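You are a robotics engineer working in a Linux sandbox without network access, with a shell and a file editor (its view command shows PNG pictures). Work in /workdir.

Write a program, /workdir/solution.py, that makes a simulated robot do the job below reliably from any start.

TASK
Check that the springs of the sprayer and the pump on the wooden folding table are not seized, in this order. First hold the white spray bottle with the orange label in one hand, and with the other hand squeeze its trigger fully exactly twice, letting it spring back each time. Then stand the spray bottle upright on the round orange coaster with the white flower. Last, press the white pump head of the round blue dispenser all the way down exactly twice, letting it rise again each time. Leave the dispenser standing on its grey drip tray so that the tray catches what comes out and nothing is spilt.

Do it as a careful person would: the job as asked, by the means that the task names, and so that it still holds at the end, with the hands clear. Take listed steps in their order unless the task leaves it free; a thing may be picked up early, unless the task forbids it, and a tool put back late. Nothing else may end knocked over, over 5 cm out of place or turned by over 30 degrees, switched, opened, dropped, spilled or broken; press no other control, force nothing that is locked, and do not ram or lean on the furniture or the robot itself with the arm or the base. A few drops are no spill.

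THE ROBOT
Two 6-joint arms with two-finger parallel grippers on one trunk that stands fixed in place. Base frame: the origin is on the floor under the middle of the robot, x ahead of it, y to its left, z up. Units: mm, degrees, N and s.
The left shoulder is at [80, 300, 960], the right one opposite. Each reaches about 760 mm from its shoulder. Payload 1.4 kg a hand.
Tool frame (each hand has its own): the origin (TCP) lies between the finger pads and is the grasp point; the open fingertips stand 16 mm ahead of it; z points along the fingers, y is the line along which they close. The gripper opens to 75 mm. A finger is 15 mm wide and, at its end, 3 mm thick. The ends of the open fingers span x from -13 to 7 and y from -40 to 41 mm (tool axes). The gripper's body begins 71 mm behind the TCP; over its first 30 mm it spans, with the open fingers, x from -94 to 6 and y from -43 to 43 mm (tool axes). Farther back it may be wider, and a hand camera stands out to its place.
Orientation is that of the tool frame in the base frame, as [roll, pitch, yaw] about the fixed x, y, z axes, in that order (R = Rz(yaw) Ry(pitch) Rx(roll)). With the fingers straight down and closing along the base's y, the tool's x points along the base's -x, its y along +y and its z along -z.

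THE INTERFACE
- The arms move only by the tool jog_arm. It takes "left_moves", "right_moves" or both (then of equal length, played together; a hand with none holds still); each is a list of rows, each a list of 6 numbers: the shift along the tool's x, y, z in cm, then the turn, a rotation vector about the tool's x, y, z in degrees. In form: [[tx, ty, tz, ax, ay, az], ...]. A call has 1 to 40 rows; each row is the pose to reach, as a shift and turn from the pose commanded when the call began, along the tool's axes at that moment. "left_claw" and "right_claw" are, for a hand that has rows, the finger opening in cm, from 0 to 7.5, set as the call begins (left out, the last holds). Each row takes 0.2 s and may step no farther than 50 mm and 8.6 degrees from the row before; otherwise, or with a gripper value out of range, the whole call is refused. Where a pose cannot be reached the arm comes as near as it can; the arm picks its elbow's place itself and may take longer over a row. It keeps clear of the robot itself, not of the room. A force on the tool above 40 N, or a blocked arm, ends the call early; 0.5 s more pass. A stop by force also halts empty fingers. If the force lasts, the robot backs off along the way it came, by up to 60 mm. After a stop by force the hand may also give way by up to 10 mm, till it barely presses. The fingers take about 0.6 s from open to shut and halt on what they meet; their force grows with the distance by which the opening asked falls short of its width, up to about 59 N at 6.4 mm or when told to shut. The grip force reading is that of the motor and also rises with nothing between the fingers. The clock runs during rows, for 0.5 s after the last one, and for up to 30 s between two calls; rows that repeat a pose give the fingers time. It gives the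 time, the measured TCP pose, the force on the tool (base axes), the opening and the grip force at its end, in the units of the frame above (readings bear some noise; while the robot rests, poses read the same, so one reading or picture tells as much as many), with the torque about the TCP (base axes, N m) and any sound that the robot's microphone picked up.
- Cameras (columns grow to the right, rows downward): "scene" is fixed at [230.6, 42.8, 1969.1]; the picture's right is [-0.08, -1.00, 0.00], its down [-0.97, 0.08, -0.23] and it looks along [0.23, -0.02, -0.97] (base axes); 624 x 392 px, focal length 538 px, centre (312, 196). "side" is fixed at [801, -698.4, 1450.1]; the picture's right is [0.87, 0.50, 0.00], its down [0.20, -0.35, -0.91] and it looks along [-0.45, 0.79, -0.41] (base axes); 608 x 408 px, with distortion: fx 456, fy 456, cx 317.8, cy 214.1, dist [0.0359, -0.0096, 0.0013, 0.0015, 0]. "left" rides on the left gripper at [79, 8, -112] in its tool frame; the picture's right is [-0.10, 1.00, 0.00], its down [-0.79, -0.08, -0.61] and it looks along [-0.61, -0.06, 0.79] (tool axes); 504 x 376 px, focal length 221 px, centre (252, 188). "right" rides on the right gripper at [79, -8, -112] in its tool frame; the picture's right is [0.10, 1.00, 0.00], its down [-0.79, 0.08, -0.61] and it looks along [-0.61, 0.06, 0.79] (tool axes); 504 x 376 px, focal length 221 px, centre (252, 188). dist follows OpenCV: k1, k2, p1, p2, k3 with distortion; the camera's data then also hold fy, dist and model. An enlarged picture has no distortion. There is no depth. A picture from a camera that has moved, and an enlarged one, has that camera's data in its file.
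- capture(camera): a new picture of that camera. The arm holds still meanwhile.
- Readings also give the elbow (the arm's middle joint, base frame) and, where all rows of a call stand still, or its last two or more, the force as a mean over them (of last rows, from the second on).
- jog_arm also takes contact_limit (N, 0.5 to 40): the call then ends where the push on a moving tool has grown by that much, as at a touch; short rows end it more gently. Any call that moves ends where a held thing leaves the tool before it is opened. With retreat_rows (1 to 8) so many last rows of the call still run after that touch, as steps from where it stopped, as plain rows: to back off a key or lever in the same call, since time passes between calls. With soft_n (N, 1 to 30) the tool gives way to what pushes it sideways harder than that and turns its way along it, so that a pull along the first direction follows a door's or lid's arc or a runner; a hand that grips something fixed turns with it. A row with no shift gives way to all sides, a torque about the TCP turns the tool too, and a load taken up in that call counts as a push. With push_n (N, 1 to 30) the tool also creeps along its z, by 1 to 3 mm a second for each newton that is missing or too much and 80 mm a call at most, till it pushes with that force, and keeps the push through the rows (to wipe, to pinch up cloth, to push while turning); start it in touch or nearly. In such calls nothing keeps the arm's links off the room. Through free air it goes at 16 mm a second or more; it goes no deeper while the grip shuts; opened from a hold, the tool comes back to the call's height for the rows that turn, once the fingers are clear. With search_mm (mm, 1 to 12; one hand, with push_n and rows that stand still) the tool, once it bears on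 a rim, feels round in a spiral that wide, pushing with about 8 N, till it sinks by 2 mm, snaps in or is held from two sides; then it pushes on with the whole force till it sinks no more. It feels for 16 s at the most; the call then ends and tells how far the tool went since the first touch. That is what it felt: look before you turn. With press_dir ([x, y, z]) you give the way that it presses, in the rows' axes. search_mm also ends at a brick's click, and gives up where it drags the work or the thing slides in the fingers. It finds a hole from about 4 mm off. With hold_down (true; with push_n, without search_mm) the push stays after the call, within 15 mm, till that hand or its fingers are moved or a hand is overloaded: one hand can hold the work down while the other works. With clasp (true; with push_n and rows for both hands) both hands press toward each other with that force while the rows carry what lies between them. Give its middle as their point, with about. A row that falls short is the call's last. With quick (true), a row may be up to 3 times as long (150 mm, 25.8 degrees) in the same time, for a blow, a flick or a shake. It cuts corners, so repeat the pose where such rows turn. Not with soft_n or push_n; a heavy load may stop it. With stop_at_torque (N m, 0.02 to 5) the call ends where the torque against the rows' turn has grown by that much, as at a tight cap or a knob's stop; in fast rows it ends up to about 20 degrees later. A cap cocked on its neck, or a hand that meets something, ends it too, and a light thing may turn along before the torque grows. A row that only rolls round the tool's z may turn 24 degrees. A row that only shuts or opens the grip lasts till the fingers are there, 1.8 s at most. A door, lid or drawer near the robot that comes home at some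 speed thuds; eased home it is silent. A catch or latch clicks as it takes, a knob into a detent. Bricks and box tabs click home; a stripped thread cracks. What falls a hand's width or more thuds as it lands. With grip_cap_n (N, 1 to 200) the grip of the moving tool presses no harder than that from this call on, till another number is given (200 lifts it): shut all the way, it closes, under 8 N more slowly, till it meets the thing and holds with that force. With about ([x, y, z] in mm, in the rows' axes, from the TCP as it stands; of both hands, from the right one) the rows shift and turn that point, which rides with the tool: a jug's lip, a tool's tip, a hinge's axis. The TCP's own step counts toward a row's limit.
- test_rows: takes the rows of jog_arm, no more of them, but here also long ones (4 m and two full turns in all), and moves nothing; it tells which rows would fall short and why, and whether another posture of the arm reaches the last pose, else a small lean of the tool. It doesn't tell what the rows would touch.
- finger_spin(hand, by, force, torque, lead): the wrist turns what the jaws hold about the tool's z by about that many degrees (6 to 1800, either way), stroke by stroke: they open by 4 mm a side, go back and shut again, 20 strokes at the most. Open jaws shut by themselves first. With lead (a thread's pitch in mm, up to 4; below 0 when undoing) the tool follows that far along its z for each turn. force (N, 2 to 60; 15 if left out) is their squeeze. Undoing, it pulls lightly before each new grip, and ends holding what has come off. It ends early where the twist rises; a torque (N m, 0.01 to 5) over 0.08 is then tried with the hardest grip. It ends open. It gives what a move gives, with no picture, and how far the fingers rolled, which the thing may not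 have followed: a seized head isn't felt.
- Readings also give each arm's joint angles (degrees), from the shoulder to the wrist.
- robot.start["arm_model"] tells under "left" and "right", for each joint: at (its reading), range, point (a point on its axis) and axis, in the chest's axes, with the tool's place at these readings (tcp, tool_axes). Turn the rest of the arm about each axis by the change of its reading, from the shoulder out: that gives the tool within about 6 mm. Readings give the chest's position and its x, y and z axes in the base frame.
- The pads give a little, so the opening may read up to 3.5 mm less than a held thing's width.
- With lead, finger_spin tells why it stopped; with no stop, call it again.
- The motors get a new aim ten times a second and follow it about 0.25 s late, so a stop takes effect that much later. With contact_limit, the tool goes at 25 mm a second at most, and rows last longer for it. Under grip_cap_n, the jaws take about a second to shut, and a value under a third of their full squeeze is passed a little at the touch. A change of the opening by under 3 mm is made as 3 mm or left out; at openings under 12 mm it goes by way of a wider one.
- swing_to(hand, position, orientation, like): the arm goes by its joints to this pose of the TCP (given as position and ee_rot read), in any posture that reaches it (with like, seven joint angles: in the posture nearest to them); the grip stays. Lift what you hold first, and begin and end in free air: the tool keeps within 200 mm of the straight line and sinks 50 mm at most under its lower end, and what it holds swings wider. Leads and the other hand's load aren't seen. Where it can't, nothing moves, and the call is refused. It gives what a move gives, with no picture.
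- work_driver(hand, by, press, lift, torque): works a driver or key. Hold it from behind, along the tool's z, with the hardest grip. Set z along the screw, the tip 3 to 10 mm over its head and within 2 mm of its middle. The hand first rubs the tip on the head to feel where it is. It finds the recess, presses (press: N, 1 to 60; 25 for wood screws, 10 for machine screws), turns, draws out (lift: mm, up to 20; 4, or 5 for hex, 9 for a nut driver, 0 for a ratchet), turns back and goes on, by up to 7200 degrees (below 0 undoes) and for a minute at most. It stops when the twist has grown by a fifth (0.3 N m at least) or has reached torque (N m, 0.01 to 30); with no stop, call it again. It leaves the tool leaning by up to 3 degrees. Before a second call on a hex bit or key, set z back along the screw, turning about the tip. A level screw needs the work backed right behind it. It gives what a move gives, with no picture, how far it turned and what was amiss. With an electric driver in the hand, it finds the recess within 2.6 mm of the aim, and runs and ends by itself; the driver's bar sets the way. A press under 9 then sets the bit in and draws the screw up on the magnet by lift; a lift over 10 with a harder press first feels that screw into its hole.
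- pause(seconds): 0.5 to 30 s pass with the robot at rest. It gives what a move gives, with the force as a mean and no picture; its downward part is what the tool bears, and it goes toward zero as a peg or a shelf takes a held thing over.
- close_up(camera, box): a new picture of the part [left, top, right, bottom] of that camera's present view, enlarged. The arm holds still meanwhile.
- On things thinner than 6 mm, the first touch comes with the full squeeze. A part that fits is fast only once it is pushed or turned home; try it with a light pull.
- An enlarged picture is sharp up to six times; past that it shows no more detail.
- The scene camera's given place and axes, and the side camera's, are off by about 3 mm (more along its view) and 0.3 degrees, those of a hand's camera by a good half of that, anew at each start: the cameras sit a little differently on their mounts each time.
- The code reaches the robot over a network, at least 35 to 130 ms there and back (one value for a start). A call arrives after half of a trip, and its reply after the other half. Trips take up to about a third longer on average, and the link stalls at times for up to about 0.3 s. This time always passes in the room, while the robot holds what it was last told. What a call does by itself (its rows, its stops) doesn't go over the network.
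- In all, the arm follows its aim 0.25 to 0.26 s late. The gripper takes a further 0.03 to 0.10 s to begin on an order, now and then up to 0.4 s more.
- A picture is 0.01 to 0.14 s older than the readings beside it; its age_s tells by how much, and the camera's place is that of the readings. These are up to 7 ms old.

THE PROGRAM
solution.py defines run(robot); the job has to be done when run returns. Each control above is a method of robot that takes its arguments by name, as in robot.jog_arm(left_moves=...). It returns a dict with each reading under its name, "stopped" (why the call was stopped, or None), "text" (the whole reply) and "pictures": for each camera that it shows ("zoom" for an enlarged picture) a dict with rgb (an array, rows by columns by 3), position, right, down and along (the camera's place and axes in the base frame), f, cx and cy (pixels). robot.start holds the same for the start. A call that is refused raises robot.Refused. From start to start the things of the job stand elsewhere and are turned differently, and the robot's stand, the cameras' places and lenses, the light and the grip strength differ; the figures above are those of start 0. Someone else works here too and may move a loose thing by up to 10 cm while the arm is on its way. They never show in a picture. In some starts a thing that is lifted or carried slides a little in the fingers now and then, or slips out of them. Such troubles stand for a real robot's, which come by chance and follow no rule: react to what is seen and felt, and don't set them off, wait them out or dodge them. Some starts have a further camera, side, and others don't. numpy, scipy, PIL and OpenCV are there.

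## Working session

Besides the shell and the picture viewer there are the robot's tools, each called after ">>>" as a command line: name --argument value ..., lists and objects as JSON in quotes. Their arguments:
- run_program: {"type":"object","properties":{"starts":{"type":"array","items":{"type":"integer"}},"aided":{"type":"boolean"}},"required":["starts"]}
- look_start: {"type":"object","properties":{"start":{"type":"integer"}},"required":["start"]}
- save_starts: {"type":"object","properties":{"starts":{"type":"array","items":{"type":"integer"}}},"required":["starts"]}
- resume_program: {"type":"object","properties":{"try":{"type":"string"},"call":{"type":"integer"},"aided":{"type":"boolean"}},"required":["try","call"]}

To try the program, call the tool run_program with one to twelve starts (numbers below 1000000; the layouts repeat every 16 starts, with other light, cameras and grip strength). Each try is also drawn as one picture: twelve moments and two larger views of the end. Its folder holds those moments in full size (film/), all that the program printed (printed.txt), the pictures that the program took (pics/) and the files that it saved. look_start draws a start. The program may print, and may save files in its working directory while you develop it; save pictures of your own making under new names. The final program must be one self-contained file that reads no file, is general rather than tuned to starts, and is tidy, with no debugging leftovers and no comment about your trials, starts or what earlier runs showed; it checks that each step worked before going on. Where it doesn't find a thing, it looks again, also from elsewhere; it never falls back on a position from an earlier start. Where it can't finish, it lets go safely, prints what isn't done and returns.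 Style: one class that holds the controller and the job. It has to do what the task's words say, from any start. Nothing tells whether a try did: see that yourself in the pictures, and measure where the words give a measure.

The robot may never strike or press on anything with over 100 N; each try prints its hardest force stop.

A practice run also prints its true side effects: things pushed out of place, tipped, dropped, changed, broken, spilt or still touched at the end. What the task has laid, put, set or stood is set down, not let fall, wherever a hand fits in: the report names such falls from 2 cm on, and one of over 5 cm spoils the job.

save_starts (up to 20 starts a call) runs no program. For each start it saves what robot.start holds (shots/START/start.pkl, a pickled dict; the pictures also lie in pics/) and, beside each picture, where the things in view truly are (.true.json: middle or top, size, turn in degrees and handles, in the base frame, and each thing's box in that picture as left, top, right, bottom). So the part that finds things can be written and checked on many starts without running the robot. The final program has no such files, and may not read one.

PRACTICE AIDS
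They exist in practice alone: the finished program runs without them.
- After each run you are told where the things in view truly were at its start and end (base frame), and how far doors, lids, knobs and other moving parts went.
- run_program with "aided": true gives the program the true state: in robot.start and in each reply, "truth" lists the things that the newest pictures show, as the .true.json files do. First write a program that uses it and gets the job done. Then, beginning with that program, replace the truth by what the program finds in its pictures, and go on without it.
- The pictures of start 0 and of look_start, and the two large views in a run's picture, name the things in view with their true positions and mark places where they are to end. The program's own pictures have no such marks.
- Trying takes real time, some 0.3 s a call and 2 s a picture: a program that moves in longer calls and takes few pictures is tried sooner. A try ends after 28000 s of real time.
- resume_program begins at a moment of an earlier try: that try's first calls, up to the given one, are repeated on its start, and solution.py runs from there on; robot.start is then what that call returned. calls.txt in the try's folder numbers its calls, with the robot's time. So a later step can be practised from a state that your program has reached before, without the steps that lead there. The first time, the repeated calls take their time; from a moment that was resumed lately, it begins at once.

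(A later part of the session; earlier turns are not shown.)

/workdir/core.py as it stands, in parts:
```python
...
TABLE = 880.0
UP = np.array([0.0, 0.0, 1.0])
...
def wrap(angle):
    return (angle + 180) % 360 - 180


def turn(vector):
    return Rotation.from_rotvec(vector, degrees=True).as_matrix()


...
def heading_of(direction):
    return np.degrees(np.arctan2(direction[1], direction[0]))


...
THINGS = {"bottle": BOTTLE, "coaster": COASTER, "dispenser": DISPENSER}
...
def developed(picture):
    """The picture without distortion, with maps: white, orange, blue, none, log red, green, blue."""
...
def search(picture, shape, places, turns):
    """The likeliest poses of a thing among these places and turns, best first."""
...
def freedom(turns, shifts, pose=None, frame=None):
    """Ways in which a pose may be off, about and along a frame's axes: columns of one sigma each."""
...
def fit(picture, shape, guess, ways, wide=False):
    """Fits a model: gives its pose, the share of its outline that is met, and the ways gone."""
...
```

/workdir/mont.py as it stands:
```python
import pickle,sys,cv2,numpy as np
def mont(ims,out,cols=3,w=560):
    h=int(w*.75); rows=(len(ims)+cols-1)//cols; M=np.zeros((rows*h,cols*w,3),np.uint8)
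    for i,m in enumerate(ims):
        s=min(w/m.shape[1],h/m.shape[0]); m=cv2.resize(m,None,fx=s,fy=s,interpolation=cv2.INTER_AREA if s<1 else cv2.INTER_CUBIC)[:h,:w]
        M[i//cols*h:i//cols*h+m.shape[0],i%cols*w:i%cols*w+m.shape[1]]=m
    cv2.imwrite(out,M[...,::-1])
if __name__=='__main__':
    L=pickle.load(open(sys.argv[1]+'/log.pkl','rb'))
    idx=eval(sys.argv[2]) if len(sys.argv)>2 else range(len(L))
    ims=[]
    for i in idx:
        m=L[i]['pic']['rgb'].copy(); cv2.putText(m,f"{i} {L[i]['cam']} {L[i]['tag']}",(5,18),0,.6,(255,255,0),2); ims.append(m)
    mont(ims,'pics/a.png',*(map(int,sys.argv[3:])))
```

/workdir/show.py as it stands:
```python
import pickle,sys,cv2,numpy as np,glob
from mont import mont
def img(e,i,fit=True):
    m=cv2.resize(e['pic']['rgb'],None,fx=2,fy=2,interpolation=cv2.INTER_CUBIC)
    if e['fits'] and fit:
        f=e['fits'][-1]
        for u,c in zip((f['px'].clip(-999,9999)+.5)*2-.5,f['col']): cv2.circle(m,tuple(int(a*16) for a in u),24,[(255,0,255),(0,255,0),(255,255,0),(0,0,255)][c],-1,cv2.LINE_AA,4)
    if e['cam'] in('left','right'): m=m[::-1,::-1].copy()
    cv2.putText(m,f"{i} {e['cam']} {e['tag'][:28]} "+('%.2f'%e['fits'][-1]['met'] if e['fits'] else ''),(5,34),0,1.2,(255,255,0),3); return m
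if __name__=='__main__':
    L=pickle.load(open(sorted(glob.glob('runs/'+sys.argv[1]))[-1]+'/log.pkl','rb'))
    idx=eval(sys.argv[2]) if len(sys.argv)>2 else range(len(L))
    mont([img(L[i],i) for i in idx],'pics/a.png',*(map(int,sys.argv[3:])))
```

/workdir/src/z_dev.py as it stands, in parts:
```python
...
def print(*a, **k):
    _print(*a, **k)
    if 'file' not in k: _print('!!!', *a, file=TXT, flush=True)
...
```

View /workdir/pics/a.png

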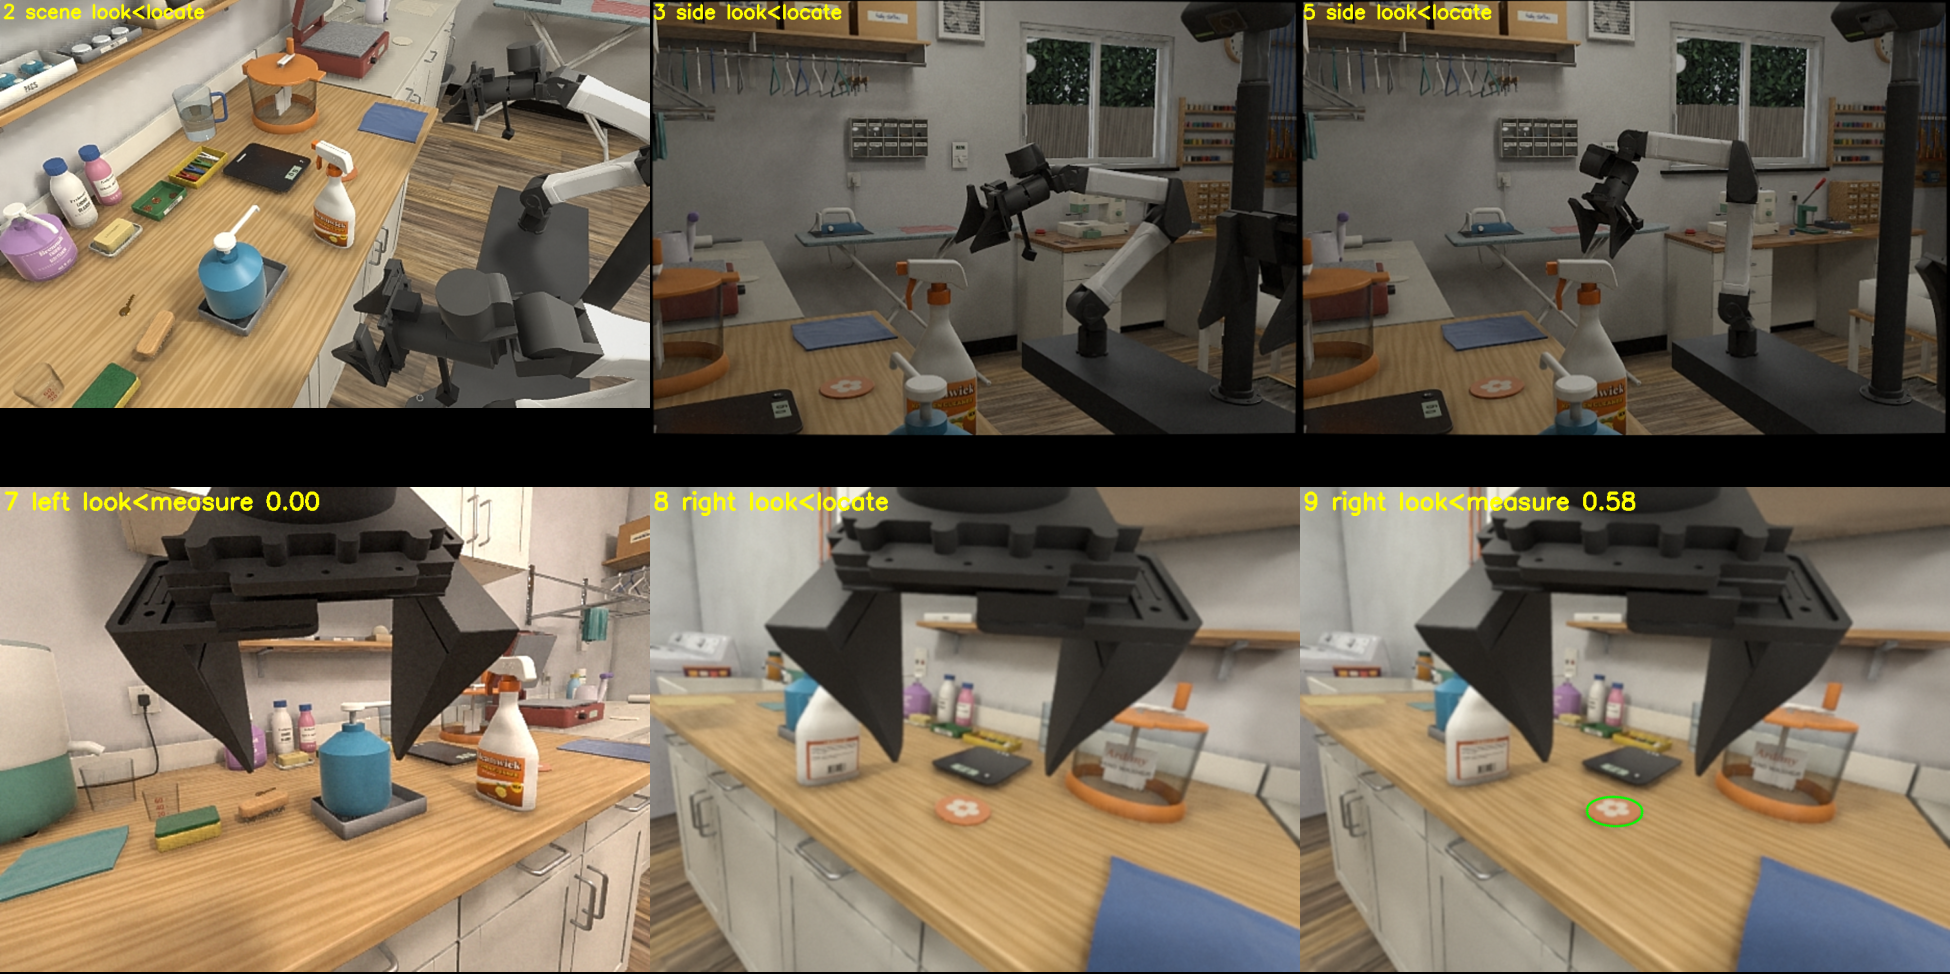

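```bash
cd /workdir && ls shots | sort -n | tr '\n' ' '; ls *.py; ls shots/0 shots/0/pics; cat shots/0/pics/000_side.true.json | head -c 700
```

```text
0 1 2 3 4 5 6 7 8 9 10 11 12 13 14 15 base.py
calib.py
core.py
cov.py
cstat.py
dr.py
e1.py
e2.py
e3.py
e4.py
ed.py
en.py
exp1.py
exp2.py
exp3.py
fr.py
hh.py
kin.py
ln.py
mont.py
mstat.py
plan.py
pp.py
pr.py
pud.py
pud2.py
pud3.py
pud4.py
rect.py
rp.py
scanmv.py
show.py
slip.py
sm.py
solution.py
summ.py
t1.py
t2.py
t3.py
t4.py
t5.py
t6.py
t7.py
t8.py
vis.py
shots/0:
pics
start.pkl

shots/0/pics:
000_left.json
000_left.png
000_left.true.json
000_right.json
000_right.png
000_right.true.json
000_scene.json
000_scene.png
000_scene.true.json
000_side.json
000_side.png
000_side.true.json
{"time_s": 0.0, "things": [{"name": "stain spray", "centre": [613.0, -52.0, 1015.0], "size": [111.0, 58.0, 270.0], "yaw": 73.0, "tilt": 0, "foot_top_z": [880.0, 1150.0], "box": [381, 215, 437, 371]}, {"name": "stain spray trigger", "centre": [602.0, -87.0, 1105.0], "handles": [[600.0, -94.0, 1100.0]], "moves": "turns", "axis": [0.96, -0.29, 0.0], "pivot": [604.0, -83.0, 1128.0], "now": -0.0, "shut_open": [0.0, 20.0], "box": [395, 240, 408, 268]}, {"name": "orange felt coaster with transfer", "centre": [433.0, -88.0, 882.0], "size": [96.0, 96.0, 5.0], "yaw": -79.0, "tilt": 0, "foot_top_z": [880.0, 885.0], "box": [284, 317, 334, 350]}, {"name": "detergent pump", "centre": [570.0, 189.0, 1076.0
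```

>>> save_starts --starts '[9019,20000,20001,20002,20003,20004,20005,20006,20007,20008,20009,20010,20011,20012,20013,20014,20015,20016,20017,20018]'

```text
shots/9019: start.pkl, pics/000_scene.true.json, pics/000_right.true.json, pics/000_left.true.json, pics/000_side.true.json
shots/20000: start.pkl, pics/000_scene.true.json, pics/000_right.true.json, pics/000_left.true.json, pics/000_side.true.json
shots/20001: start.pkl, pics/000_scene.true.json, pics/000_right.true.json, pics/000_left.true.json, pics/000_side.true.json
shots/20002: start.pkl, pics/000_scene.true.json, pics/000_right.true.json, pics/000_left.true.json, pics/000_side.true.json
shots/20003: start.pkl, pics/000_scene.true.json, pics/000_right.true.json, pics/000_left.true.json, pics/000_side.true.json
shots/20004: start.pkl, pics/000_scene.true.json, pics/000_right.true.json, pics/000_left.true.json, pics/000_side.true.json
shots/20005: start.pkl, pics/000_scene.true.json, pics/000_right.true.json, pics/000_left.true.json, pics/000_side.true.json
shots/20006: start.pkl, pics/000_scene.true.json, pics/000_right.true.json, pics/000_left.true.json, pics/000_side.true.json
shots/20007: start.pkl, pics/000_scene.true.json, pics/000_right.true.json, pics/000_left.true.json, pics/000_side.true.json
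shots/20008: start.pkl, pics/000_scene.true.json, pics/000_right.true.json, pics/000_left.true.json, pics/000_side.true.json
shots/20009: start.pkl, pics/000_scene.true.json, pics/000_right.true.json, pics/000_left.true.json, pics/000_side.true.json
shots/20010: start.pkl, pics/000_scene.true.json, pics/000_right.true.json, pics/000_left.true.json, pics/000_side.true.json
shots/20011: start.pkl, pics/000_scene.true.json, pics/000_right.true.json, pics/000_left.true.json, pics/000_side.true.json
shots/20012: start.pkl, pics/000_scene.true.json, pics/000_right.true.json, pics/000_left.true.json, pics/000_side.true.json
shots/20013: start.pkl, pics/000_scene.true.json, pics/000_right.true.json, pics/000_left.true.json, pics/000_side.true.json
shots/20014: start.pkl, pics/000_scene.true.json, pics/000_right.true.json, pics/000_left.true.json, pics/000_side.true.json
shots/20015: start.pkl, pics/000_scene.true.json, pics/000_right.true.json, pics/000_left.true.json, pics/000_side.true.json
shots/20016: start.pkl, pics/000_scene.true.json, pics/000_right.true.json, pics/000_left.true.json, pics/000_side.true.json
shots/20017: start.pkl, pics/000_scene.true.json, pics/000_right.true.json, pics/000_left.true.json, pics/000_side.true.json
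shots/20018: start.pkl, pics/000_scene.true.json, pics/000_right.true.json, pics/000_left.true.json, pics/000_side.true.json
```

>>> save_starts --starts '[20019,20020,20021,20022,20023,20024,20025,20026,20027,20028,20029,20030,20031,20032,20033,20034,20035,20036,20037,20038]'

```text
shots/20019: start.pkl, pics/000_scene.true.json, pics/000_right.true.json, pics/000_left.true.json, pics/000_side.true.json
shots/20020: start.pkl, pics/000_scene.true.json, pics/000_right.true.json, pics/000_left.true.json, pics/000_side.true.json
shots/20021: start.pkl, pics/000_scene.true.json, pics/000_right.true.json, pics/000_left.true.json, pics/000_side.true.json
shots/20022: start.pkl, pics/000_scene.true.json, pics/000_right.true.json, pics/000_left.true.json, pics/000_side.true.json
shots/20023: start.pkl, pics/000_scene.true.json, pics/000_right.true.json, pics/000_left.true.json, pics/000_side.true.json
shots/20024: start.pkl, pics/000_scene.true.json, pics/000_right.true.json, pics/000_left.true.json, pics/000_side.true.json
shots/20025: start.pkl, pics/000_scene.true.json, pics/000_right.true.json, pics/000_left.true.json, pics/000_side.true.json
shots/20026: start.pkl, pics/000_scene.true.json, pics/000_right.true.json, pics/000_left.true.json, pics/000_side.true.json
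shots/20027: start.pkl, pics/000_scene.true.json, pics/000_right.true.json, pics/000_left.true.json, pics/000_side.true.json
shots/20028: start.pkl, pics/000_scene.true.json, pics/000_right.true.json, pics/000_left.true.json, pics/000_side.true.json
shots/20029: start.pkl, pics/000_scene.true.json, pics/000_right.true.json, pics/000_left.true.json, pics/000_side.true.json
shots/20030: start.pkl, pics/000_scene.true.json, pics/000_right.true.json, pics/000_left.true.json, pics/000_side.true.json
shots/20031: start.pkl, pics/000_scene.true.json, pics/000_right.true.json, pics/000_left.true.json, pics/000_side.true.json
shots/20032: start.pkl, pics/000_scene.true.json, pics/000_right.true.json, pics/000_left.true.json, pics/000_side.true.json
shots/20033: start.pkl, pics/000_scene.true.json, pics/000_right.true.json, pics/000_left.true.json, pics/000_side.true.json
shots/20034: start.pkl, pics/000_scene.true.json, pics/000_right.true.json, pics/000_left.true.json, pics/000_side.true.json
shots/20035: start.pkl, pics/000_scene.true.json, pics/000_right.true.json, pics/000_left.true.json, pics/000_side.true.json
shots/20036: start.pkl, pics/000_scene.true.json, pics/000_right.true.json, pics/000_left.true.json, pics/000_side.true.json
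shots/20037: start.pkl, pics/000_scene.true.json, pics/000_right.true.json, pics/000_left.true.json, pics/000_side.true.json
shots/20038: start.pkl, pics/000_scene.true.json, pics/000_right.true.json, pics/000_left.true.json, pics/000_side.true.json
```

```bash
cd /workdir && cat > f1.py <<'E'
import pickle,json,sys,os,glob,numpy as np
from multiprocessing import Pool
import core
from core import *
def truth(s):
    T={}
    for f in glob.glob(f'shots/{s}/pics/*.true.json'):
        for t in json.load(open(f))['things']:
            n={'stain spray':'bottle','orange felt coaster with transfer':'coaster','detergent dispenser':'dispenser'}.get(t['name'])
            if n:
                T.setdefault(n,dict(c=t['centre'],yaw=t['yaw'],cams=[]))['cams'].append(f.split('_')[-1].split('.')[0])
    return T
def one(s):
    st=pickle.load(open(f'shots/{s}/start.pkl','rb')); T=truth(s); out=[]
    grid = np.stack(np.meshgrid(np.arange(340, 810, 7.0), np.arange(-600, 450, 7.0), TABLE), -1).reshape(-1, 3)
    for cam in ('scene','side'):
        if cam not in st['pictures']: continue
        raw=st['pictures'][cam]; p=developed(raw,exposure(raw)) if hasattr(core,'exposure') else developed(raw)
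        g=raw['rgb'].max(2); line=f"{s:>5} {cam:5} {np.round(p['position']).astype(int).tolist()!s:20} f{p['f']:.0f} p50/97 {np.percentile(g,50):.0f}/{np.percentile(g,97):.0f} "
        for name in THINGS:
            turns = [turn(angle * UP) for angle in range(0, 360, 360 if name == "coaster" else 15)]
            res='-'
            for k,guess in enumerate(search(p,THINGS[name],grid,turns)[:2]):
                ways = freedom((0, 0, 0), (12, 12, 0)) if name == "coaster" else freedom((0, 0, 8), (8, 8, 0))
                pose,met,_=fit(p,THINGS[name],guess,ways,True)
                if name not in T: res='?'; break
                e=np.linalg.norm(pose[0][:2]-T[name]['c'][:2]); a=0 if name=='coaster' else abs(wrap(heading_of(pose[1][:,0])-T[name]['yaw']+(90 if name=='dispenser' else 0)))
                res=f"{'*' if k else ''}{met:.2f} e{e:.0f} a{a:.0f}"+(' BAD' if met>0.5 and (e>20 or a>10) else ' low' if met<=0.55 else '')
                if met>0.55: break
            line+=f"| {name[0]}{'' if name in T and cam in T[name]['cams'] else '(h)'} {res} "
        out.append(line)
    return '\n'.join(out)
if __name__=='__main__':
    S=sorted(map(int,os.listdir('shots'))) if len(sys.argv)<2 else eval(sys.argv[1])
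    with Pool(2) as P:
        for r in P.imap(one,S): print(r,flush=True)
E
OMP_NUM_THREADS=1 python f1.py > f1.out; cat f1.out | cut -c1-140
```

```text
    0 scene [231, 43, 1969]      f538 p50/97 171/242 | b 0.80 e4 a0 | c 1.00 e4 a0 | d 0.85 e5 a0 
    0 side  [801, -698, 1450]    f456 p50/97 146/211 | b 0.89 e8 a0 | c 1.00 e3 a0 | d 0.55 e3 a0 
    1 scene [259, -339, 1960]    f374 p50/97 161/239 | b 0.77 e3 a0 | c - | d 0.88 e2 a0 
    1 side  [744, -852, 1438]    f398 p50/97 161/218 | b 0.79 e9 a1 | c 0.99 e5 a0 | d 0.71 e6 a2 
    2 scene [290, -103, 2021]    f538 p50/97 166/218 | b 0.87 e5 a0 | c 1.00 e8 a0 | d 0.86 e9 a0 
    2 side  [584, -948, 1415]    f396 p50/97 175/231 | b 0.90 e12 a1 | c 0.99 e3 a0 | d *0.49 e13 a24 low 
    3 scene [64, -8, 2314]       f538 p50/97 175/240 | b 0.91 e7 a0 | c - | d 0.83 e5 a1 
    3 side  [786, 697, 1490]     f564 p50/97 147/229 | b 0.72 e7 a1 | c 1.00 e1 a0 | d 0.77 e1 a26 BAD 
    4 scene [259, 138, 1944]     f538 p50/97 170/245 | b 0.89 e2 a1 | c 0.93 e5 a0 | d 0.87 e5 a0 
    4 side  [954, -650, 1306]    f441 p50/97 152/220 | b 0.88 e5 a1 | c 0.99 e4 a0 | d 0.73 e8 a0 
    5 scene [269, 278, 1915]     f538 p50/97 165/253 | b 0.73 e1 a0 | c 1.00 e1 a0 | d 0.83 e2 a0 
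    5 side  [874, -671, 1319]    f511 p50/97 154/213 | b 0.89 e12 a2 | c 0.95 e4 a0 | d 0.68 e8 a0 
    6 scene [396, 220, 1950]     f519 p50/97 173/242 | b 0.84 e3 a0 | c 1.00 e7 a0 | d 0.87 e4 a0 
    6 side  [525, 804, 1396]     f564 p50/97 156/233 | b 0.77 e8 a0 | c 0.29 e384 a0 low | d 0.85 e2 a0 
    7 scene [-94, -942, 1824]    f511 p50/97 181/254 | b 0.77 e6 a1 | c 0.88 e7 a0 | d 0.89 e10 a0 
    7 side  [606, -1194, 1500]   f564 p50/97 168/221 | b 0.94 e16 a1 | c 1.00 e8 a0 | d *0.49 e13 a16 low 
    8 scene [326, -233, 1947]    f352 p50/97 164/245 | b 0.74 e3 a0 | c 0.93 e4 a0 | d 0.89 e4 a1 
    8 side  [1111, 600, 1337]    f494 p50/97 140/234 | b 0.92 e3 a2 | c *0.47 e228 a0 low | d 0.91 e3 a1 
    9 scene [242, -166, 1960]    f380 p50/97 180/252 | b 0.86 e8 a0 | c 0.74 e8 a0 | d 0.89 e10 a0 
    9 side  [568, 803, 1345]     f564 p50/97 158/239 | b 0.83 e11 a1 | c - | d *0.19 e95 a149 low 
   10 scene [166, -44, 1935]     f538 p50/97 172/245 | b 0.88 e6 a0 | c - | d 0.84 e3 a1 
   10 side  [786, 705, 1448]     f564 p50/97 159/255 | b *0.35 e4 a135 low | c - | d 0.96 e3 a0 
   11 scene [122, 614, 1622]     f414 p50/97 142/214 | b 0.90 e15 a0 | c 0.76 e15 a0 | d 0.81 e15 a0 
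   11 side  [913, 704, 1275]     f530 p50/97 124/204 | b 0.78 e5 a2 | c - | d 0.79 e1 a139 BAD 
   12 scene [201, 46, 1959]      f538 p50/97 182/255 | b 0.80 e7 a0 | c - | d 0.86 e8 a0 
   12 side  [505, 787, 1414]     f564 p50/97 162/240 | b *0.30 e409 a164 low | c - | d 0.73 e9 a162 BAD 
   13 scene [327, 134, 1966]     f538 p50/97 183/253 | b 0.70 e7 a1 | c 0.85 e10 a0 | d 0.84 e7 a1 
   13 side  [989, -703, 1289]    f462 p50/97 157/231 | b 0.90 e13 a1 | c 1.00 e5 a0 | d 0.69 e4 a0 
   14 scene [180, 33, 1949]      f538 p50/97 183/254 | b 0.76 e2 a0 | c 0.70 e5 a0 | d 0.80 e4 a1 
   14 side  [968, 586, 1341]     f564 p50/97 139/237 | b 0.75 e1 a1 | c 0.81 e4 a0 | d 0.68 e4 a29 BAD 
   15 scene [166, 124, 2288]     f538 p50/97 171/237 | b 0.85 e8 a1 | c 0.99 e8 a0 | d 0.85 e5 a1 
   15 side  [1027, -646, 1293]   f453 p50/97 153/214 | b 0.84 e4 a1 | c 0.98 e2 a0 | d 0.85 e4 a0 
 9019 scene [240, 635, 1653]     f401 p50/97 153/238 | b 0.86 e4 a1 | c - | d 0.81 e3 a0 
 9019 side  [792, 757, 1306]     f564 p50/97 88/146 | b 0.92 e12 a0 | c 0.84 e5 a0 | d - 
20000 scene [89, -36, 1924]      f463 p50/97 188/255 | b 0.84 e6 a0 | c 1.00 e7 a0 | d 0.84 e4 a0 
20000 side  [1019, -967, 1535]   f564 p50/97 173/230 | b 0.94 e8 a0 | c 1.00 e4 a0 | d *0.47 e5 a31 low 
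20001 scene [251, -213, 1990]    f436 p50/97 167/242 | b 0.79 e4 a0 | c - | d 0.91 e6 a0 
20001 side  [745, -849, 1446]    f398 p50/97 146/206 | b 0.81 e2 a0 | c 1.00 e3 a0 | d 0.72 e10 a0 
20002 scene [555, 169, 2020]     f483 p50/97 172/243 | b 0.87 e5 a0 | c 1.00 e6 a0 | d 0.99 e4 a0 
20002 side  [1121, -755, 1341]   f453 p50/97 178/255 | b 0.95 e10 a1 | c 0.99 e2 a0 | d 0.77 e3 a0 
20003 scene [344, 270, 1958]     f484 p50/97 183/250 | b 0.87 e11 a0 | c 0.72 e12 a0 | d 0.78 e9 a0 
20003 side  [950, -773, 1434]    f421 p50/97 175/250 | b 0.86 e10 a0 | c 1.00 e7 a0 | d 0.79 e15 a0 
20004 scene [329, 197, 1944]     f512 p50/97 163/249 | b 0.86 e3 a0 | c 0.95 e5 a0 | d 0.87 e4 a0 
20004 side  [835, -715, 1351]    f422 p50/97 135/184 | b 0.94 e5 a0 | c 0.99 e1 a0 | d 0.82 e1 a1 
20005 scene [260, -312, 1902]    f478 p50/97 156/219 | b 0.93 e4 a1 | c 1.00 e5 a0 | d 0.90 e5 a0 
20005 side  [1069, -948, 1408]   f564 p50/97 118/165 | b 0.94 e8 a1 | c 0.91 e1 a0 | d 0.82 e2 a0 
20006 scene [534, 308, 1923]     f538 p50/97 166/254 | b 0.87 e2 a0 | c 1.00 e2 a0 | d 0.96 e2 a1 
20006 side  [531, 771, 1476]     f564 p50/97 173/247 | b 0.76 e8 a0 | c - | d 0.76 e10 a145 BAD 
20007 scene [-48, -602, 1659]    f379 p50/97 182/255 | b 0.73 e2 a1 | c 0.82 e2 a0 | d 0.92 e2 a1 
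20007 side  [470, -1189, 1568]   f559 p50/97 171/221 | b 0.91 e1 a2 | c 1.00 e3 a0 | d *0.31 e105 a89 low 
20008 scene [292, -54, 1968]     f426 p50/97 174/237 | b 0.76 e6 a0 | c 1.00 e7 a0 | d 0.89 e7 a1 
20008 side  [1090, 639, 1277]    f458 p50/97 126/211 | b 0.83 e7 a2 | c - | d 0.76 e2 a118 BAD 
20009 scene [118, -137, 1932]    f419 p50/97 162/225 | b 0.69 e4 a1 | c 0.72 e3 a0 | d 0.96 e4 a0 
20009 side  [1005, 557, 1338]    f482 p50/97 159/255 | b 0.83 e11 a1 | c - | d 0.96 e6 a1 
20010 scene [140, 2, 1923]       f538 p50/97 171/241 | b 0.84 e3 a0 | c 0.70 e3 a0 | d 0.89 e2 a0 
20010 side  [290, -817, 1345]    f414 p50/97 173/236 | b 0.68 e20 a1 BAD | c - | d 0.59 e14 a1 
20011 scene [170, 452, 1797]     f413 p50/97 167/237 | b 0.93 e4 a1 | c 0.98 e9 a0 | d 0.78 e6 a0 
20011 side  [948, 995, 1584]     f564 p50/97 158/246 | b 0.90 e7 a1 | c *0.46 e351 a0 low | d 0.72 e1 a0 
20012 scene [349, -20, 1992]     f538 p50/97 176/250 | b 0.85 e1 a0 | c - | d 0.89 e3 a0 
20012 side  [-160, -1384, 1767]  f564 p50/97 158/228 | b 0.70 e6 a1 | c - | d 0.61 e4 a1 
20013 scene [399, 317, 1923]     f538 p50/97 160/222 | b 0.83 e8 a0 | c 0.86 e7 a0 | d 0.79 e8 a0 
20013 side  [833, -784, 1325]    f434 p50/97 167/225 | b 0.88 e5 a0 | c 1.00 e4 a0 | d 0.60 e11 a0 
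20014 scene [160, 8, 1943]       f538 p50/97 186/254 | b 0.81 e2 a0 | c 0.63 e2 a0 | d 0.77 e3 a0 
20014 side  [993, 563, 1324]     f547 p50/97 137/226 | b 0.75 e5 a2 | c 0.87 e10 a0 | d 0.80 e5 a122 BAD 
20015 scene [498, 456, 2244]     f538 p50/97 153/251 | b 0.88 e5 a0 | c 0.83 e1 a0 | d 0.82 e2 a1 
20015 side  [1056, 543, 1445]    f524 p50/97 142/227 | b 0.76 e8 a0 | c - | d 0.74 e2 a0 
20016 scene [146, -117, 1938]    f406 p50/97 153/212 | b 0.72 e12 a0 | c 1.00 e13 a0 | d 0.94 e14 a0 
20016 side  [904, -991, 1625]    f564 p50/97 150/192 | b 0.88 e12 a0 | c 1.00 e6 a0 | d 0.61 e6 a2 
20017 scene [224, -241, 1978]    f425 p50/97 175/244 | b 0.74 e1 a0 | c - | d 0.91 e3 a1 
20017 side  [725, -1205, 1547]   f564 p50/97 147/199 | b 0.81 e4 a0 | c 0.99 e7 a0 | d 0.74 e16 a20 BAD 
20018 scene [478, 122, 2033]     f422 p50/97 167/242 | b 0.79 e7 a0 | c 1.00 e8 a0 | d 0.93 e4 a1 
20018 side  [760, -1289, 1427]   f564 p50/97 177/230 | b 0.94 e5 a0 | c 0.99 e2 a0 | d 0.60 e6 a91 BAD 
20019 scene [182, 299, 2292]     f538 p50/97 157/234 | b 0.87 e7 a0 | c - | d 0.85 e7 a0 
20019 side  [970, -804, 1292]    f441 p50/97 165/237 | b 0.90 e9 a0 | c 0.76 e3 a0 | d 0.79 e4 a1 
20020 scene [23, 532, 1630]      f443 p50/97 161/234 | b 0.89 e3 a2 | c 1.00 e3 a0 | d 0.72 e4 a0 
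20020 side  [985, -989, 1526]    f564 p50/97 166/233 | b 0.93 e5 a0 | c 0.99 e2 a0 | d 0.84 e4 a3 
20021 scene [251, 271, 1915]     f538 p50/97 143/220 | b 0.70 e6 a0 | c 1.00 e6 a0 | d 0.83 e6 a1 
20021 side  [966, -995, 1463]    f564 p50/97 143/195 | b 0.92 e3 a1 | c 0.44 e216 a0 low | d 0.79 e2 a0 
20022 scene [542, 292, 1931]     f538 p50/97 153/253 | b 0.89 e6 a0 | c 1.00 e8 a0 | d 0.96 e6 a0 
20022 side  [739, -803, 1287]    f426 p50/97 155/215 | b 0.85 e6 a3 | c 0.98 e3 a0 | d *0.50 e6 a0 low 
20023 scene [650, -1894, 2150]   f538 p50/97 151/219 | b 0.89 e7 a2 | c 1.00 e1 a0 | d 0.78 e1 a0 
20023 side  [575, -1218, 1434]   f564 p50/97 159/216 | b 0.91 e4 a2 | c 0.52 e407 a0 BAD | d 0.61 e7 a87 BAD 
20024 scene [688, -980, 1850]    f522 p50/97 157/223 | b 0.76 e15 a0 | c 1.00 e6 a0 | d 0.81 e12 a1 
20024 side  [1001, 706, 1284]    f540 p50/97 140/223 | b 0.86 e10 a0 | c *0.40 e103 a0 low | d *0.12 e91 a112 low 
20025 scene [405, -206, 1966]    f408 p50/97 174/255 | b 0.77 e4 a0 | c 0.84 e3 a0 | d 0.88 e1 a0 
20025 side  [528, 2572, 1938]    f564 p50/97 147/226 | b 0.68 e32 a3 BAD | c - | d 0.87 e16 a163 BAD 
20026 scene [330, 130, 1965]     f538 p50/97 165/245 | b 0.81 e3 a0 | c 0.78 e6 a0 | d 0.89 e4 a0 
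20026 side  [936, -692, 1263]    f451 p50/97 165/224 | b 0.79 e10 a1 | c 1.00 e3 a0 | d 0.66 e8 a0 
20027 scene [552, -515, 1823]    f354 p50/97 148/226 | b 0.79 e11 a0 | c 1.00 e7 a0 | d 0.92 e14 a0 
20027 side  [813, 726, 1398]     f564 p50/97 144/229 | b 0.89 e15 a2 | c 0.39 e202 a0 low | d - 
20028 scene [183, -51, 1956]     f538 p50/97 202/255 | b 0.85 e8 a0 | c - | d 0.79 e6 a0 
20028 side  [157, -788, 1426]    f399 p50/97 156/219 | b 0.64 e6 a1 | c - | d 0.56 e3 a0 
20029 scene [401, 222, 1957]     f538 p50/97 189/254 | b 0.80 e5 a0 | c 0.90 e3 a0 | d 0.82 e3 a0 
20029 side  [528, 828, 1308]     f564 p50/97 156/235 | b 0.74 e8 a1 | c - | d 0.95 e3 a1 
20030 scene [250, -28, 1966]     f534 p50/97 169/254 | b 0.86 e8 a1 | c - | d 0.90 e4 a0 
20030 side  [954, 591, 1368]     f564 p50/97 139/237 | b 0.76 e6 a1 | c 0.75 e1 a0 | d 0.81 e1 a114 BAD 
20031 scene [173, 26, 1929]      f538 p50/97 179/247 | b 0.88 e5 a0 | c 1.00 e5 a0 | d 0.78 e6 a0 
20031 side  [993, -646, 1379]    f442 p50/97 158/229 | b 0.87 e4 a1 | c 1.00 e1 a0 | d 0.91 e1 a0 
20032 scene [142, 86, 1940]      f538 p50/97 181/250 | b 0.84 e10 a0 | c 1.00 e10 a0 | d 0.82 e8 a0 
20032 side  [478, -820, 1373]    f501 p50/97 156/212 | b 0.83 e12 a1 | c - | d 0.91 e4 a1 
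20033 scene [338, -178, 2013]    f421 p50/97 162/239 | b 0.83 e5 a0 | c - | d 0.83 e4 a0 
20033 side  [442, -945, 1275]    f420 p50/97 139/193 | b 0.85 e4 a0 | c 0.98 e4 a0 | d 0.67 e8 a1 
20034 scene [421, -205, 2037]    f428 p50/97 167/244 | b 0.78 e8 a0 | c 1.00 e11 a0 | d 0.93 e10 a0 
20034 side  [229, -886, 1435]    f417 p50/97 157/214 | b 0.82 e6 a0 | c 1.00 e4 a0 | d 0.84 e6 a0 
20035 scene [358, 90, 2011]      f453 p50/97 179/250 | b 0.82 e6 a0 | c - | d 0.88 e4 a1 
20035 side  [811, -833, 1472]    f398 p50/97 158/225 | b 0.88 e5 a0 | c 1.00 e3 a0 | d 0.75 e5 a1 
20036 scene [328, 146, 1958]     f538 p50/97 165/252 | b 0.79 e3 a0 | c 0.97 e5 a0 | d 0.88 e5 a0 
20036 side  [906, -676, 1352]    f432 p50/97 147/209 | b 0.84 e8 a1 | c 1.00 e3 a0 | d 0.78 e2 a1 
20037 scene [429, 237, 1940]     f538 p50/97 168/255 | b 0.84 e3 a1 | c 0.99 e1 a0 | d 0.99 e1 a1 
20037 side  [828, -1051, 1495]   f564 p50/97 168/215 | b 0.92 e8 a2 | c 0.83 e1 a0 | d 0.57 e2 a0 
20038 scene [432, 317, 1924]     f538 p50/97 137/197 | b 0.78 e8 a1 | c 1.00 e11 a0 | d 0.91 e11 a0 
20038 side  [687, -1099, 1589]   f564 p50/97 156/215 | b 0.92 e5 a3 | c 1.00 e3 a0 | d *0.43 e4 a15 low 
```

```bash
cd /workdir; sed -n '/fingers<grasp.*w 56/,/PUSH 0 \[9/p' runs/031_start7014/dev.txt | cut -c1-135 | grep -v 'look_in_hand met 0.[45]\|trigger_pull' | sed -n 1,75p; python - <<'E'
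import pickle
L=pickle.load(open('/workdir/runs/031_start7014/log.pkl','rb'))
print([(i,e['cam'],e['tag'][:22]) for i,e in enumerate(L)][9:26])
E
```

```text
 26  29.7 R fingers<grasp [604.3, -28.7, 938.4] h8 t23.5 b0.6 F [-3, 0, 2] w 56.8 46.2  
        TRUE stain spray [613.0, -31.0, 1015.0, 6.0, 0]
 27  31.3 R lift<grasp [604.2, -29.9, 953.4] h7 t23.9 b6.7 F [0, 1, -13] w 56.8 45.6  
        TRUE stain spray [613.0, -32.0, 1023.0, 6.0, 1]
 28  32.1 R lift<grasp [603.2, -29.9, 956.3] h7 t24.3 b7.2 F [-2, -1, -12] w 56.8 46.1  
        TRUE stain spray [612.0, -32.0, 1027.0, 6.0, 1]
 30  35.4 R bring<present_bottle [569.8, -45.4, 968.7] h32 t21.2 b7.3 F [-1, 1, -9] w 56.8 46.3  
        TRUE stain spray [575.0, -51.0, 1039.0, 29.0, 2]
 31  37.5 R bring<present_bottle [541.0, -57.2, 969.6] h55 t17.2 b6.5 F [4, 3, -10] w 56.8 46.1  
        TRUE stain spray [544.0, -68.0, 1040.0, 53.0, 6]
      fit#10 look_in_hand met 0.62 d [-1.2, -2.3, 3.5] [2.7, -2.4, -0.6] |x| 1.9
      fit#11 look_in_hand met 0.65 d [0.3, 0.8, 0.7] [0.9, -0.5, 0.1] |x| 0.3
      fit#11 look_in_hand met 0.62 d [0.2, -0.2, 19.6] [-0.2, -0.1, -0.2] |x| 3.9
 34  41.1 L fingers<work_trigger [336.1, 338.5, 1118.0] h0 t20.2 b-0.1 F [0, 0, 3] w 75.1 0.0  
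 35  43.9 L travel<work_trigger [399.2, -28.8, 1114.7] h-20 t4.5 b0.2 F [-3, 6, -3] w 75.1 0.0  
      fit#12 sight met 0.98 d [11.2, -0.1, -10.6] [0.4, 0.7, 1.0] |x| 1.4
      fit#12 sight met 0.96 d [10.9, 0.0, -10.9] [0.4, 0.7, 0.9] |x| 1.3
      fit#12 sight met 0.96 d [0.1, -0.3, -0.0] [-0.1, 0.0, 0.0] |x| 0.1
      fit#12 sight met 0.96 d [0.1, -0.3, -0.0] [-0.1, 0.0, 0.0] |x| 0.1
 37  46.5 L work_trigger<work_bottle [449.4, -46.7, 1105.6] h-20 t3.7 b-0.3 F [-5, 4, -2] w 75.1 0.0  
      fit#13 sight met 0.96 d [1.4, -0.3, 3.1] [0.0, -0.3, 0.2] |x| 0.8
      fit#13 sight met 0.96 d [1.4, -0.3, 3.1] [0.0, -0.3, 0.2] |x| 0.8
 39  48.2 L creep<work_trigger [458.5, -50.5, 1105.0] h-20 t4.2 b-0.1 F [-3, 3, -2] w 75.1 0.1  
 40  49.2 L creep<work_trigger [466.4, -53.5, 1104.5] h-20 t4.2 b0.0 F [-5, 5, -1] w 75.1 0.2  
 41  50.1 L creep<work_trigger [475.4, -57.8, 1107.1] h-20 t3.9 b0.0 F [-1, -1, 2] w 75.1 0.0  
 42  51.1 L creep<work_trigger [483.8, -59.3, 1104.3] h-20 t4.1 b-0.1 F [-3, 3, -2] w 75.1 0.1  
      fit#14 look_in_hand met 0.65 d [-0.1, -0.5, -0.3] [-0.4, 0.2, -0.1] |x| 0.2
      fit#14 look_in_hand met 0.65 d [-0.2, -0.2, 19.4] [-0.6, 0.3, 0.1] |x| 3.9
      fit#15 sight met 0.86 d [-1.9, 0.5, 0.9] [0.4, -0.1, -0.0] |x| 1.1
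      fit#15 sight met 0.86 d [-1.9, 0.5, 0.8] [0.4, -0.1, -0.0] |x| 1.1
      PULL 0.7 true -0.0
 45  53.4 L work_trigger<work_bottle [483.9, -61.0, 1104.1] h-21 t4.5 b0.1 F [-2, 3, -3] w 75.1 0.0  
 46  54.1 L work_trigger<work_bottle [484.6, -58.1, 1105.0] h-20 t4.2 b0.0 F [2, -3, 0] w 75.1 0.0  
 47  55.3 L creep<work_trigger [491.3, -63.5, 1103.5] h-21 t4.3 b-0.1 F [-2, -1, 0] w 75.1 0.0  
 48  56.5 L creep<work_trigger [496.6, -71.3, 1104.3] h-22 t4.9 b0.5 F [-8, 6, -2] w 75.1 0.0  
        TRUE stain spray [550.0, -79.0, 1040.0, 51.0, 6]
 49  57.9 L creep<work_trigger [502.4, -77.9, 1104.4] h-23 t5.2 b1.4 F [-10, 7, -1] w 75.1 0.0  
        TRUE stain spray [555.0, -88.0, 1039.0, 49.0, 6]
 50  59.3 L creep<work_trigger [507.5, -85.5, 1104.8] h-23 t5.3 b2.4 F [-15, 9, -2] w 75.1 0.1  
        TRUE stain spray [561.0, -98.0, 1039.0, 47.0, 6]
      fit#16 sight met 0.89 d [2.6, -3.8, 0.7] [-0.3, -0.1, -0.0] |x| 1.2
      fit#16 sight met 0.89 d [2.6, -3.8, 0.7] [-0.3, -0.1, -0.0] |x| 1.2
   PUSH 0 [5.07, -0.58, -33.83]
 52  61.0 L creep<work_trigger [511.9, -67.7, 1134.5] h-21 t0.1 b0.2 F [3, -5, 1] w 75.1 0.0  
        TRUE stain spray [547.0, -71.0, 1041.0, 52.0, 6]
 53  62.8 L creep<work_trigger [500.8, -66.0, 1112.1] h-21 t3.6 b-0.0 F [3, -3, 1] w 75.1 0.1  
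 54  64.0 L creep<work_trigger [493.5, -63.3, 1107.6] h-21 t3.8 b-0.3 F [6, -6, 1] w 75.1 0.1  
 55  65.2 L creep<work_trigger [485.1, -59.3, 1107.3] h-21 t3.9 b-0.4 F [6, -4, 2] w 75.1 0.1  
      fit#17 look_in_hand met 0.65 d [0.0, 0.5, 0.3] [0.4, -0.1, 0.1] |x| 0.2
      fit#17 look_in_hand met 0.63 d [-0.3, -0.1, 19.4] [-0.6, 0.3, 0.1] |x| 3.9
      fit#18 sight met 0.86 d [-3.3, -0.9, -0.3] [-0.4, 0.1, 0.0] |x| 1.2
      fit#18 sight met 0.86 d [-3.3, -1.0, -0.3] [-0.4, 0.1, 0.0] |x| 1.2
      PULL 0.5 true -0.0
 58  67.5 L work_trigger<work_bottle [485.3, -61.3, 1105.3] h-21 t4.1 b-0.3 F [5, -5, 0] w 75.1 0.0  
 59  68.5 L creep<work_trigger [491.8, -67.1, 1098.4] h-22 t5.0 b0.2 F [-7, 5, -1] w 75.1 0.1  
        TRUE stain spray [548.0, -74.0, 1041.0, 52.0, 6]
 60  69.7 L creep<work_trigger [496.5, -73.6, 1099.2] h-23 t5.3 b1.0 F [-9, 6, -2] w 75.1 0.1  
        TRUE stain spray [552.0, -82.0, 1040.0, 50.0, 6]
 61  71.0 L creep<work_trigger [502.2, -81.6, 1099.8] h-23 t5.5 b2.0 F [-16, 11, -5] w 75.1 0.1  
        TRUE stain spray [557.0, -92.0, 1040.0, 48.0, 6]
 62  72.6 L creep<work_trigger [507.3, -88.3, 1100.6] h-24 t6.0 b3.6 F [-12, 7, -1] w 75.1 0.0  
        TRUE stain spray [562.0, -100.0, 1039.0, 46.0, 6]
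      fit#19 sight met 0.91 d [4.2, -0.2, 1.0] [-0.3, -0.1, 0.4] |x| 1.1
      fit#19 sight met 0.91 d [4.2, -0.2, 1.0] [-0.3, -0.1, 0.4] |x| 1.1
   PUSH 0 [10.08, -4.91, -34.6]
 64  74.8 L creep<work_trigger [511.0, -71.4, 1137.1] h-22 t-0.4 b1.2 F [2, -4, 0] w 75.1 0.1  
        TRUE stain spray [549.0, -73.0, 1042.0, 51.0, 6]
 65  76.8 L creep<work_trigger [501.2, -70.0, 1124.2] h-21 t1.8 b0.4 F [4, -4, 0] w 75.1 0.1  
 66  78.1 L creep<work_trigger [493.9, -65.3, 1105.9] h-21 t3.9 b0.3 F [6, -6, 1] w 75.1 0.1  
 67  79.1 L creep<work_trigger [486.4, -61.9, 1109.0] h-21 t3.2 b-0.4 F [4, -4, 1] w 75.1 0.0  
      fit#20 look_in_hand met 0.69 d [0.5, 0.7, 1.6] [1.4, -1.1, 0.4] |x| 0.7
      fit#20 look_in_hand met 0.65 d [-0.0, 0.0, 19.9] [-0.4, 0.1, 0.5] |x| 4.0
      fit#21 sight met 0.84 d [0.0, -2.9, -1.4] [-1.7, 0.4, 0.2] |x| 3.0
      fit#21 sight met 0.85 d [0.0, -2.9, -1.4] [-1.7, 0.4, 0.2] |x| 3.0
      PULL 0.0 true -0.0
[(9, 'right', 'look_in_hand<work_bott'), (10, 'right', 'look_in_hand<present_b'), (11, 'right', 'look_in_hand<work_trig'), (12, 'left', 'sight<work_trigger'), (13, 'left', 'sight<work_trigger'), (14, 'right', 'look_in_hand<work_trig'), (15, 'left', 'sight<trigger_pull'), (16, 'left', 'sight<round_trigger'), (17, 'right', 'look_in_hand<work_trig'), (18, 'left', 'sight<trigger_pull'), (19, 'left', 'sight<round_trigger'), (20, 'right', 'look_in_hand<work_trig'), (21, 'left', 'sight<trigger_pull'), (22, 'left', 'sight<round_trigger'), (23, 'right', 'look_in_hand<work_trig'), (24, 'left', 'sight<trigger_pull'), (25, 'left', 'sight<round_trigger')]
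```

```bash
cd /workdir && sed -i "s/f=e\['fits'\]\[-1\]$/f=max(e['fits'][:4],key=lambda f:f['met'])/; s/'%.2f'%e\['fits'\]\[-1\]\['met'\]/'%.2f'%max(f['met'] for f in e['fits'][:4])/" show.py && python show.py 031_start7014 '[9,14,15,16]' 2 950
```

```text
(no output)
```

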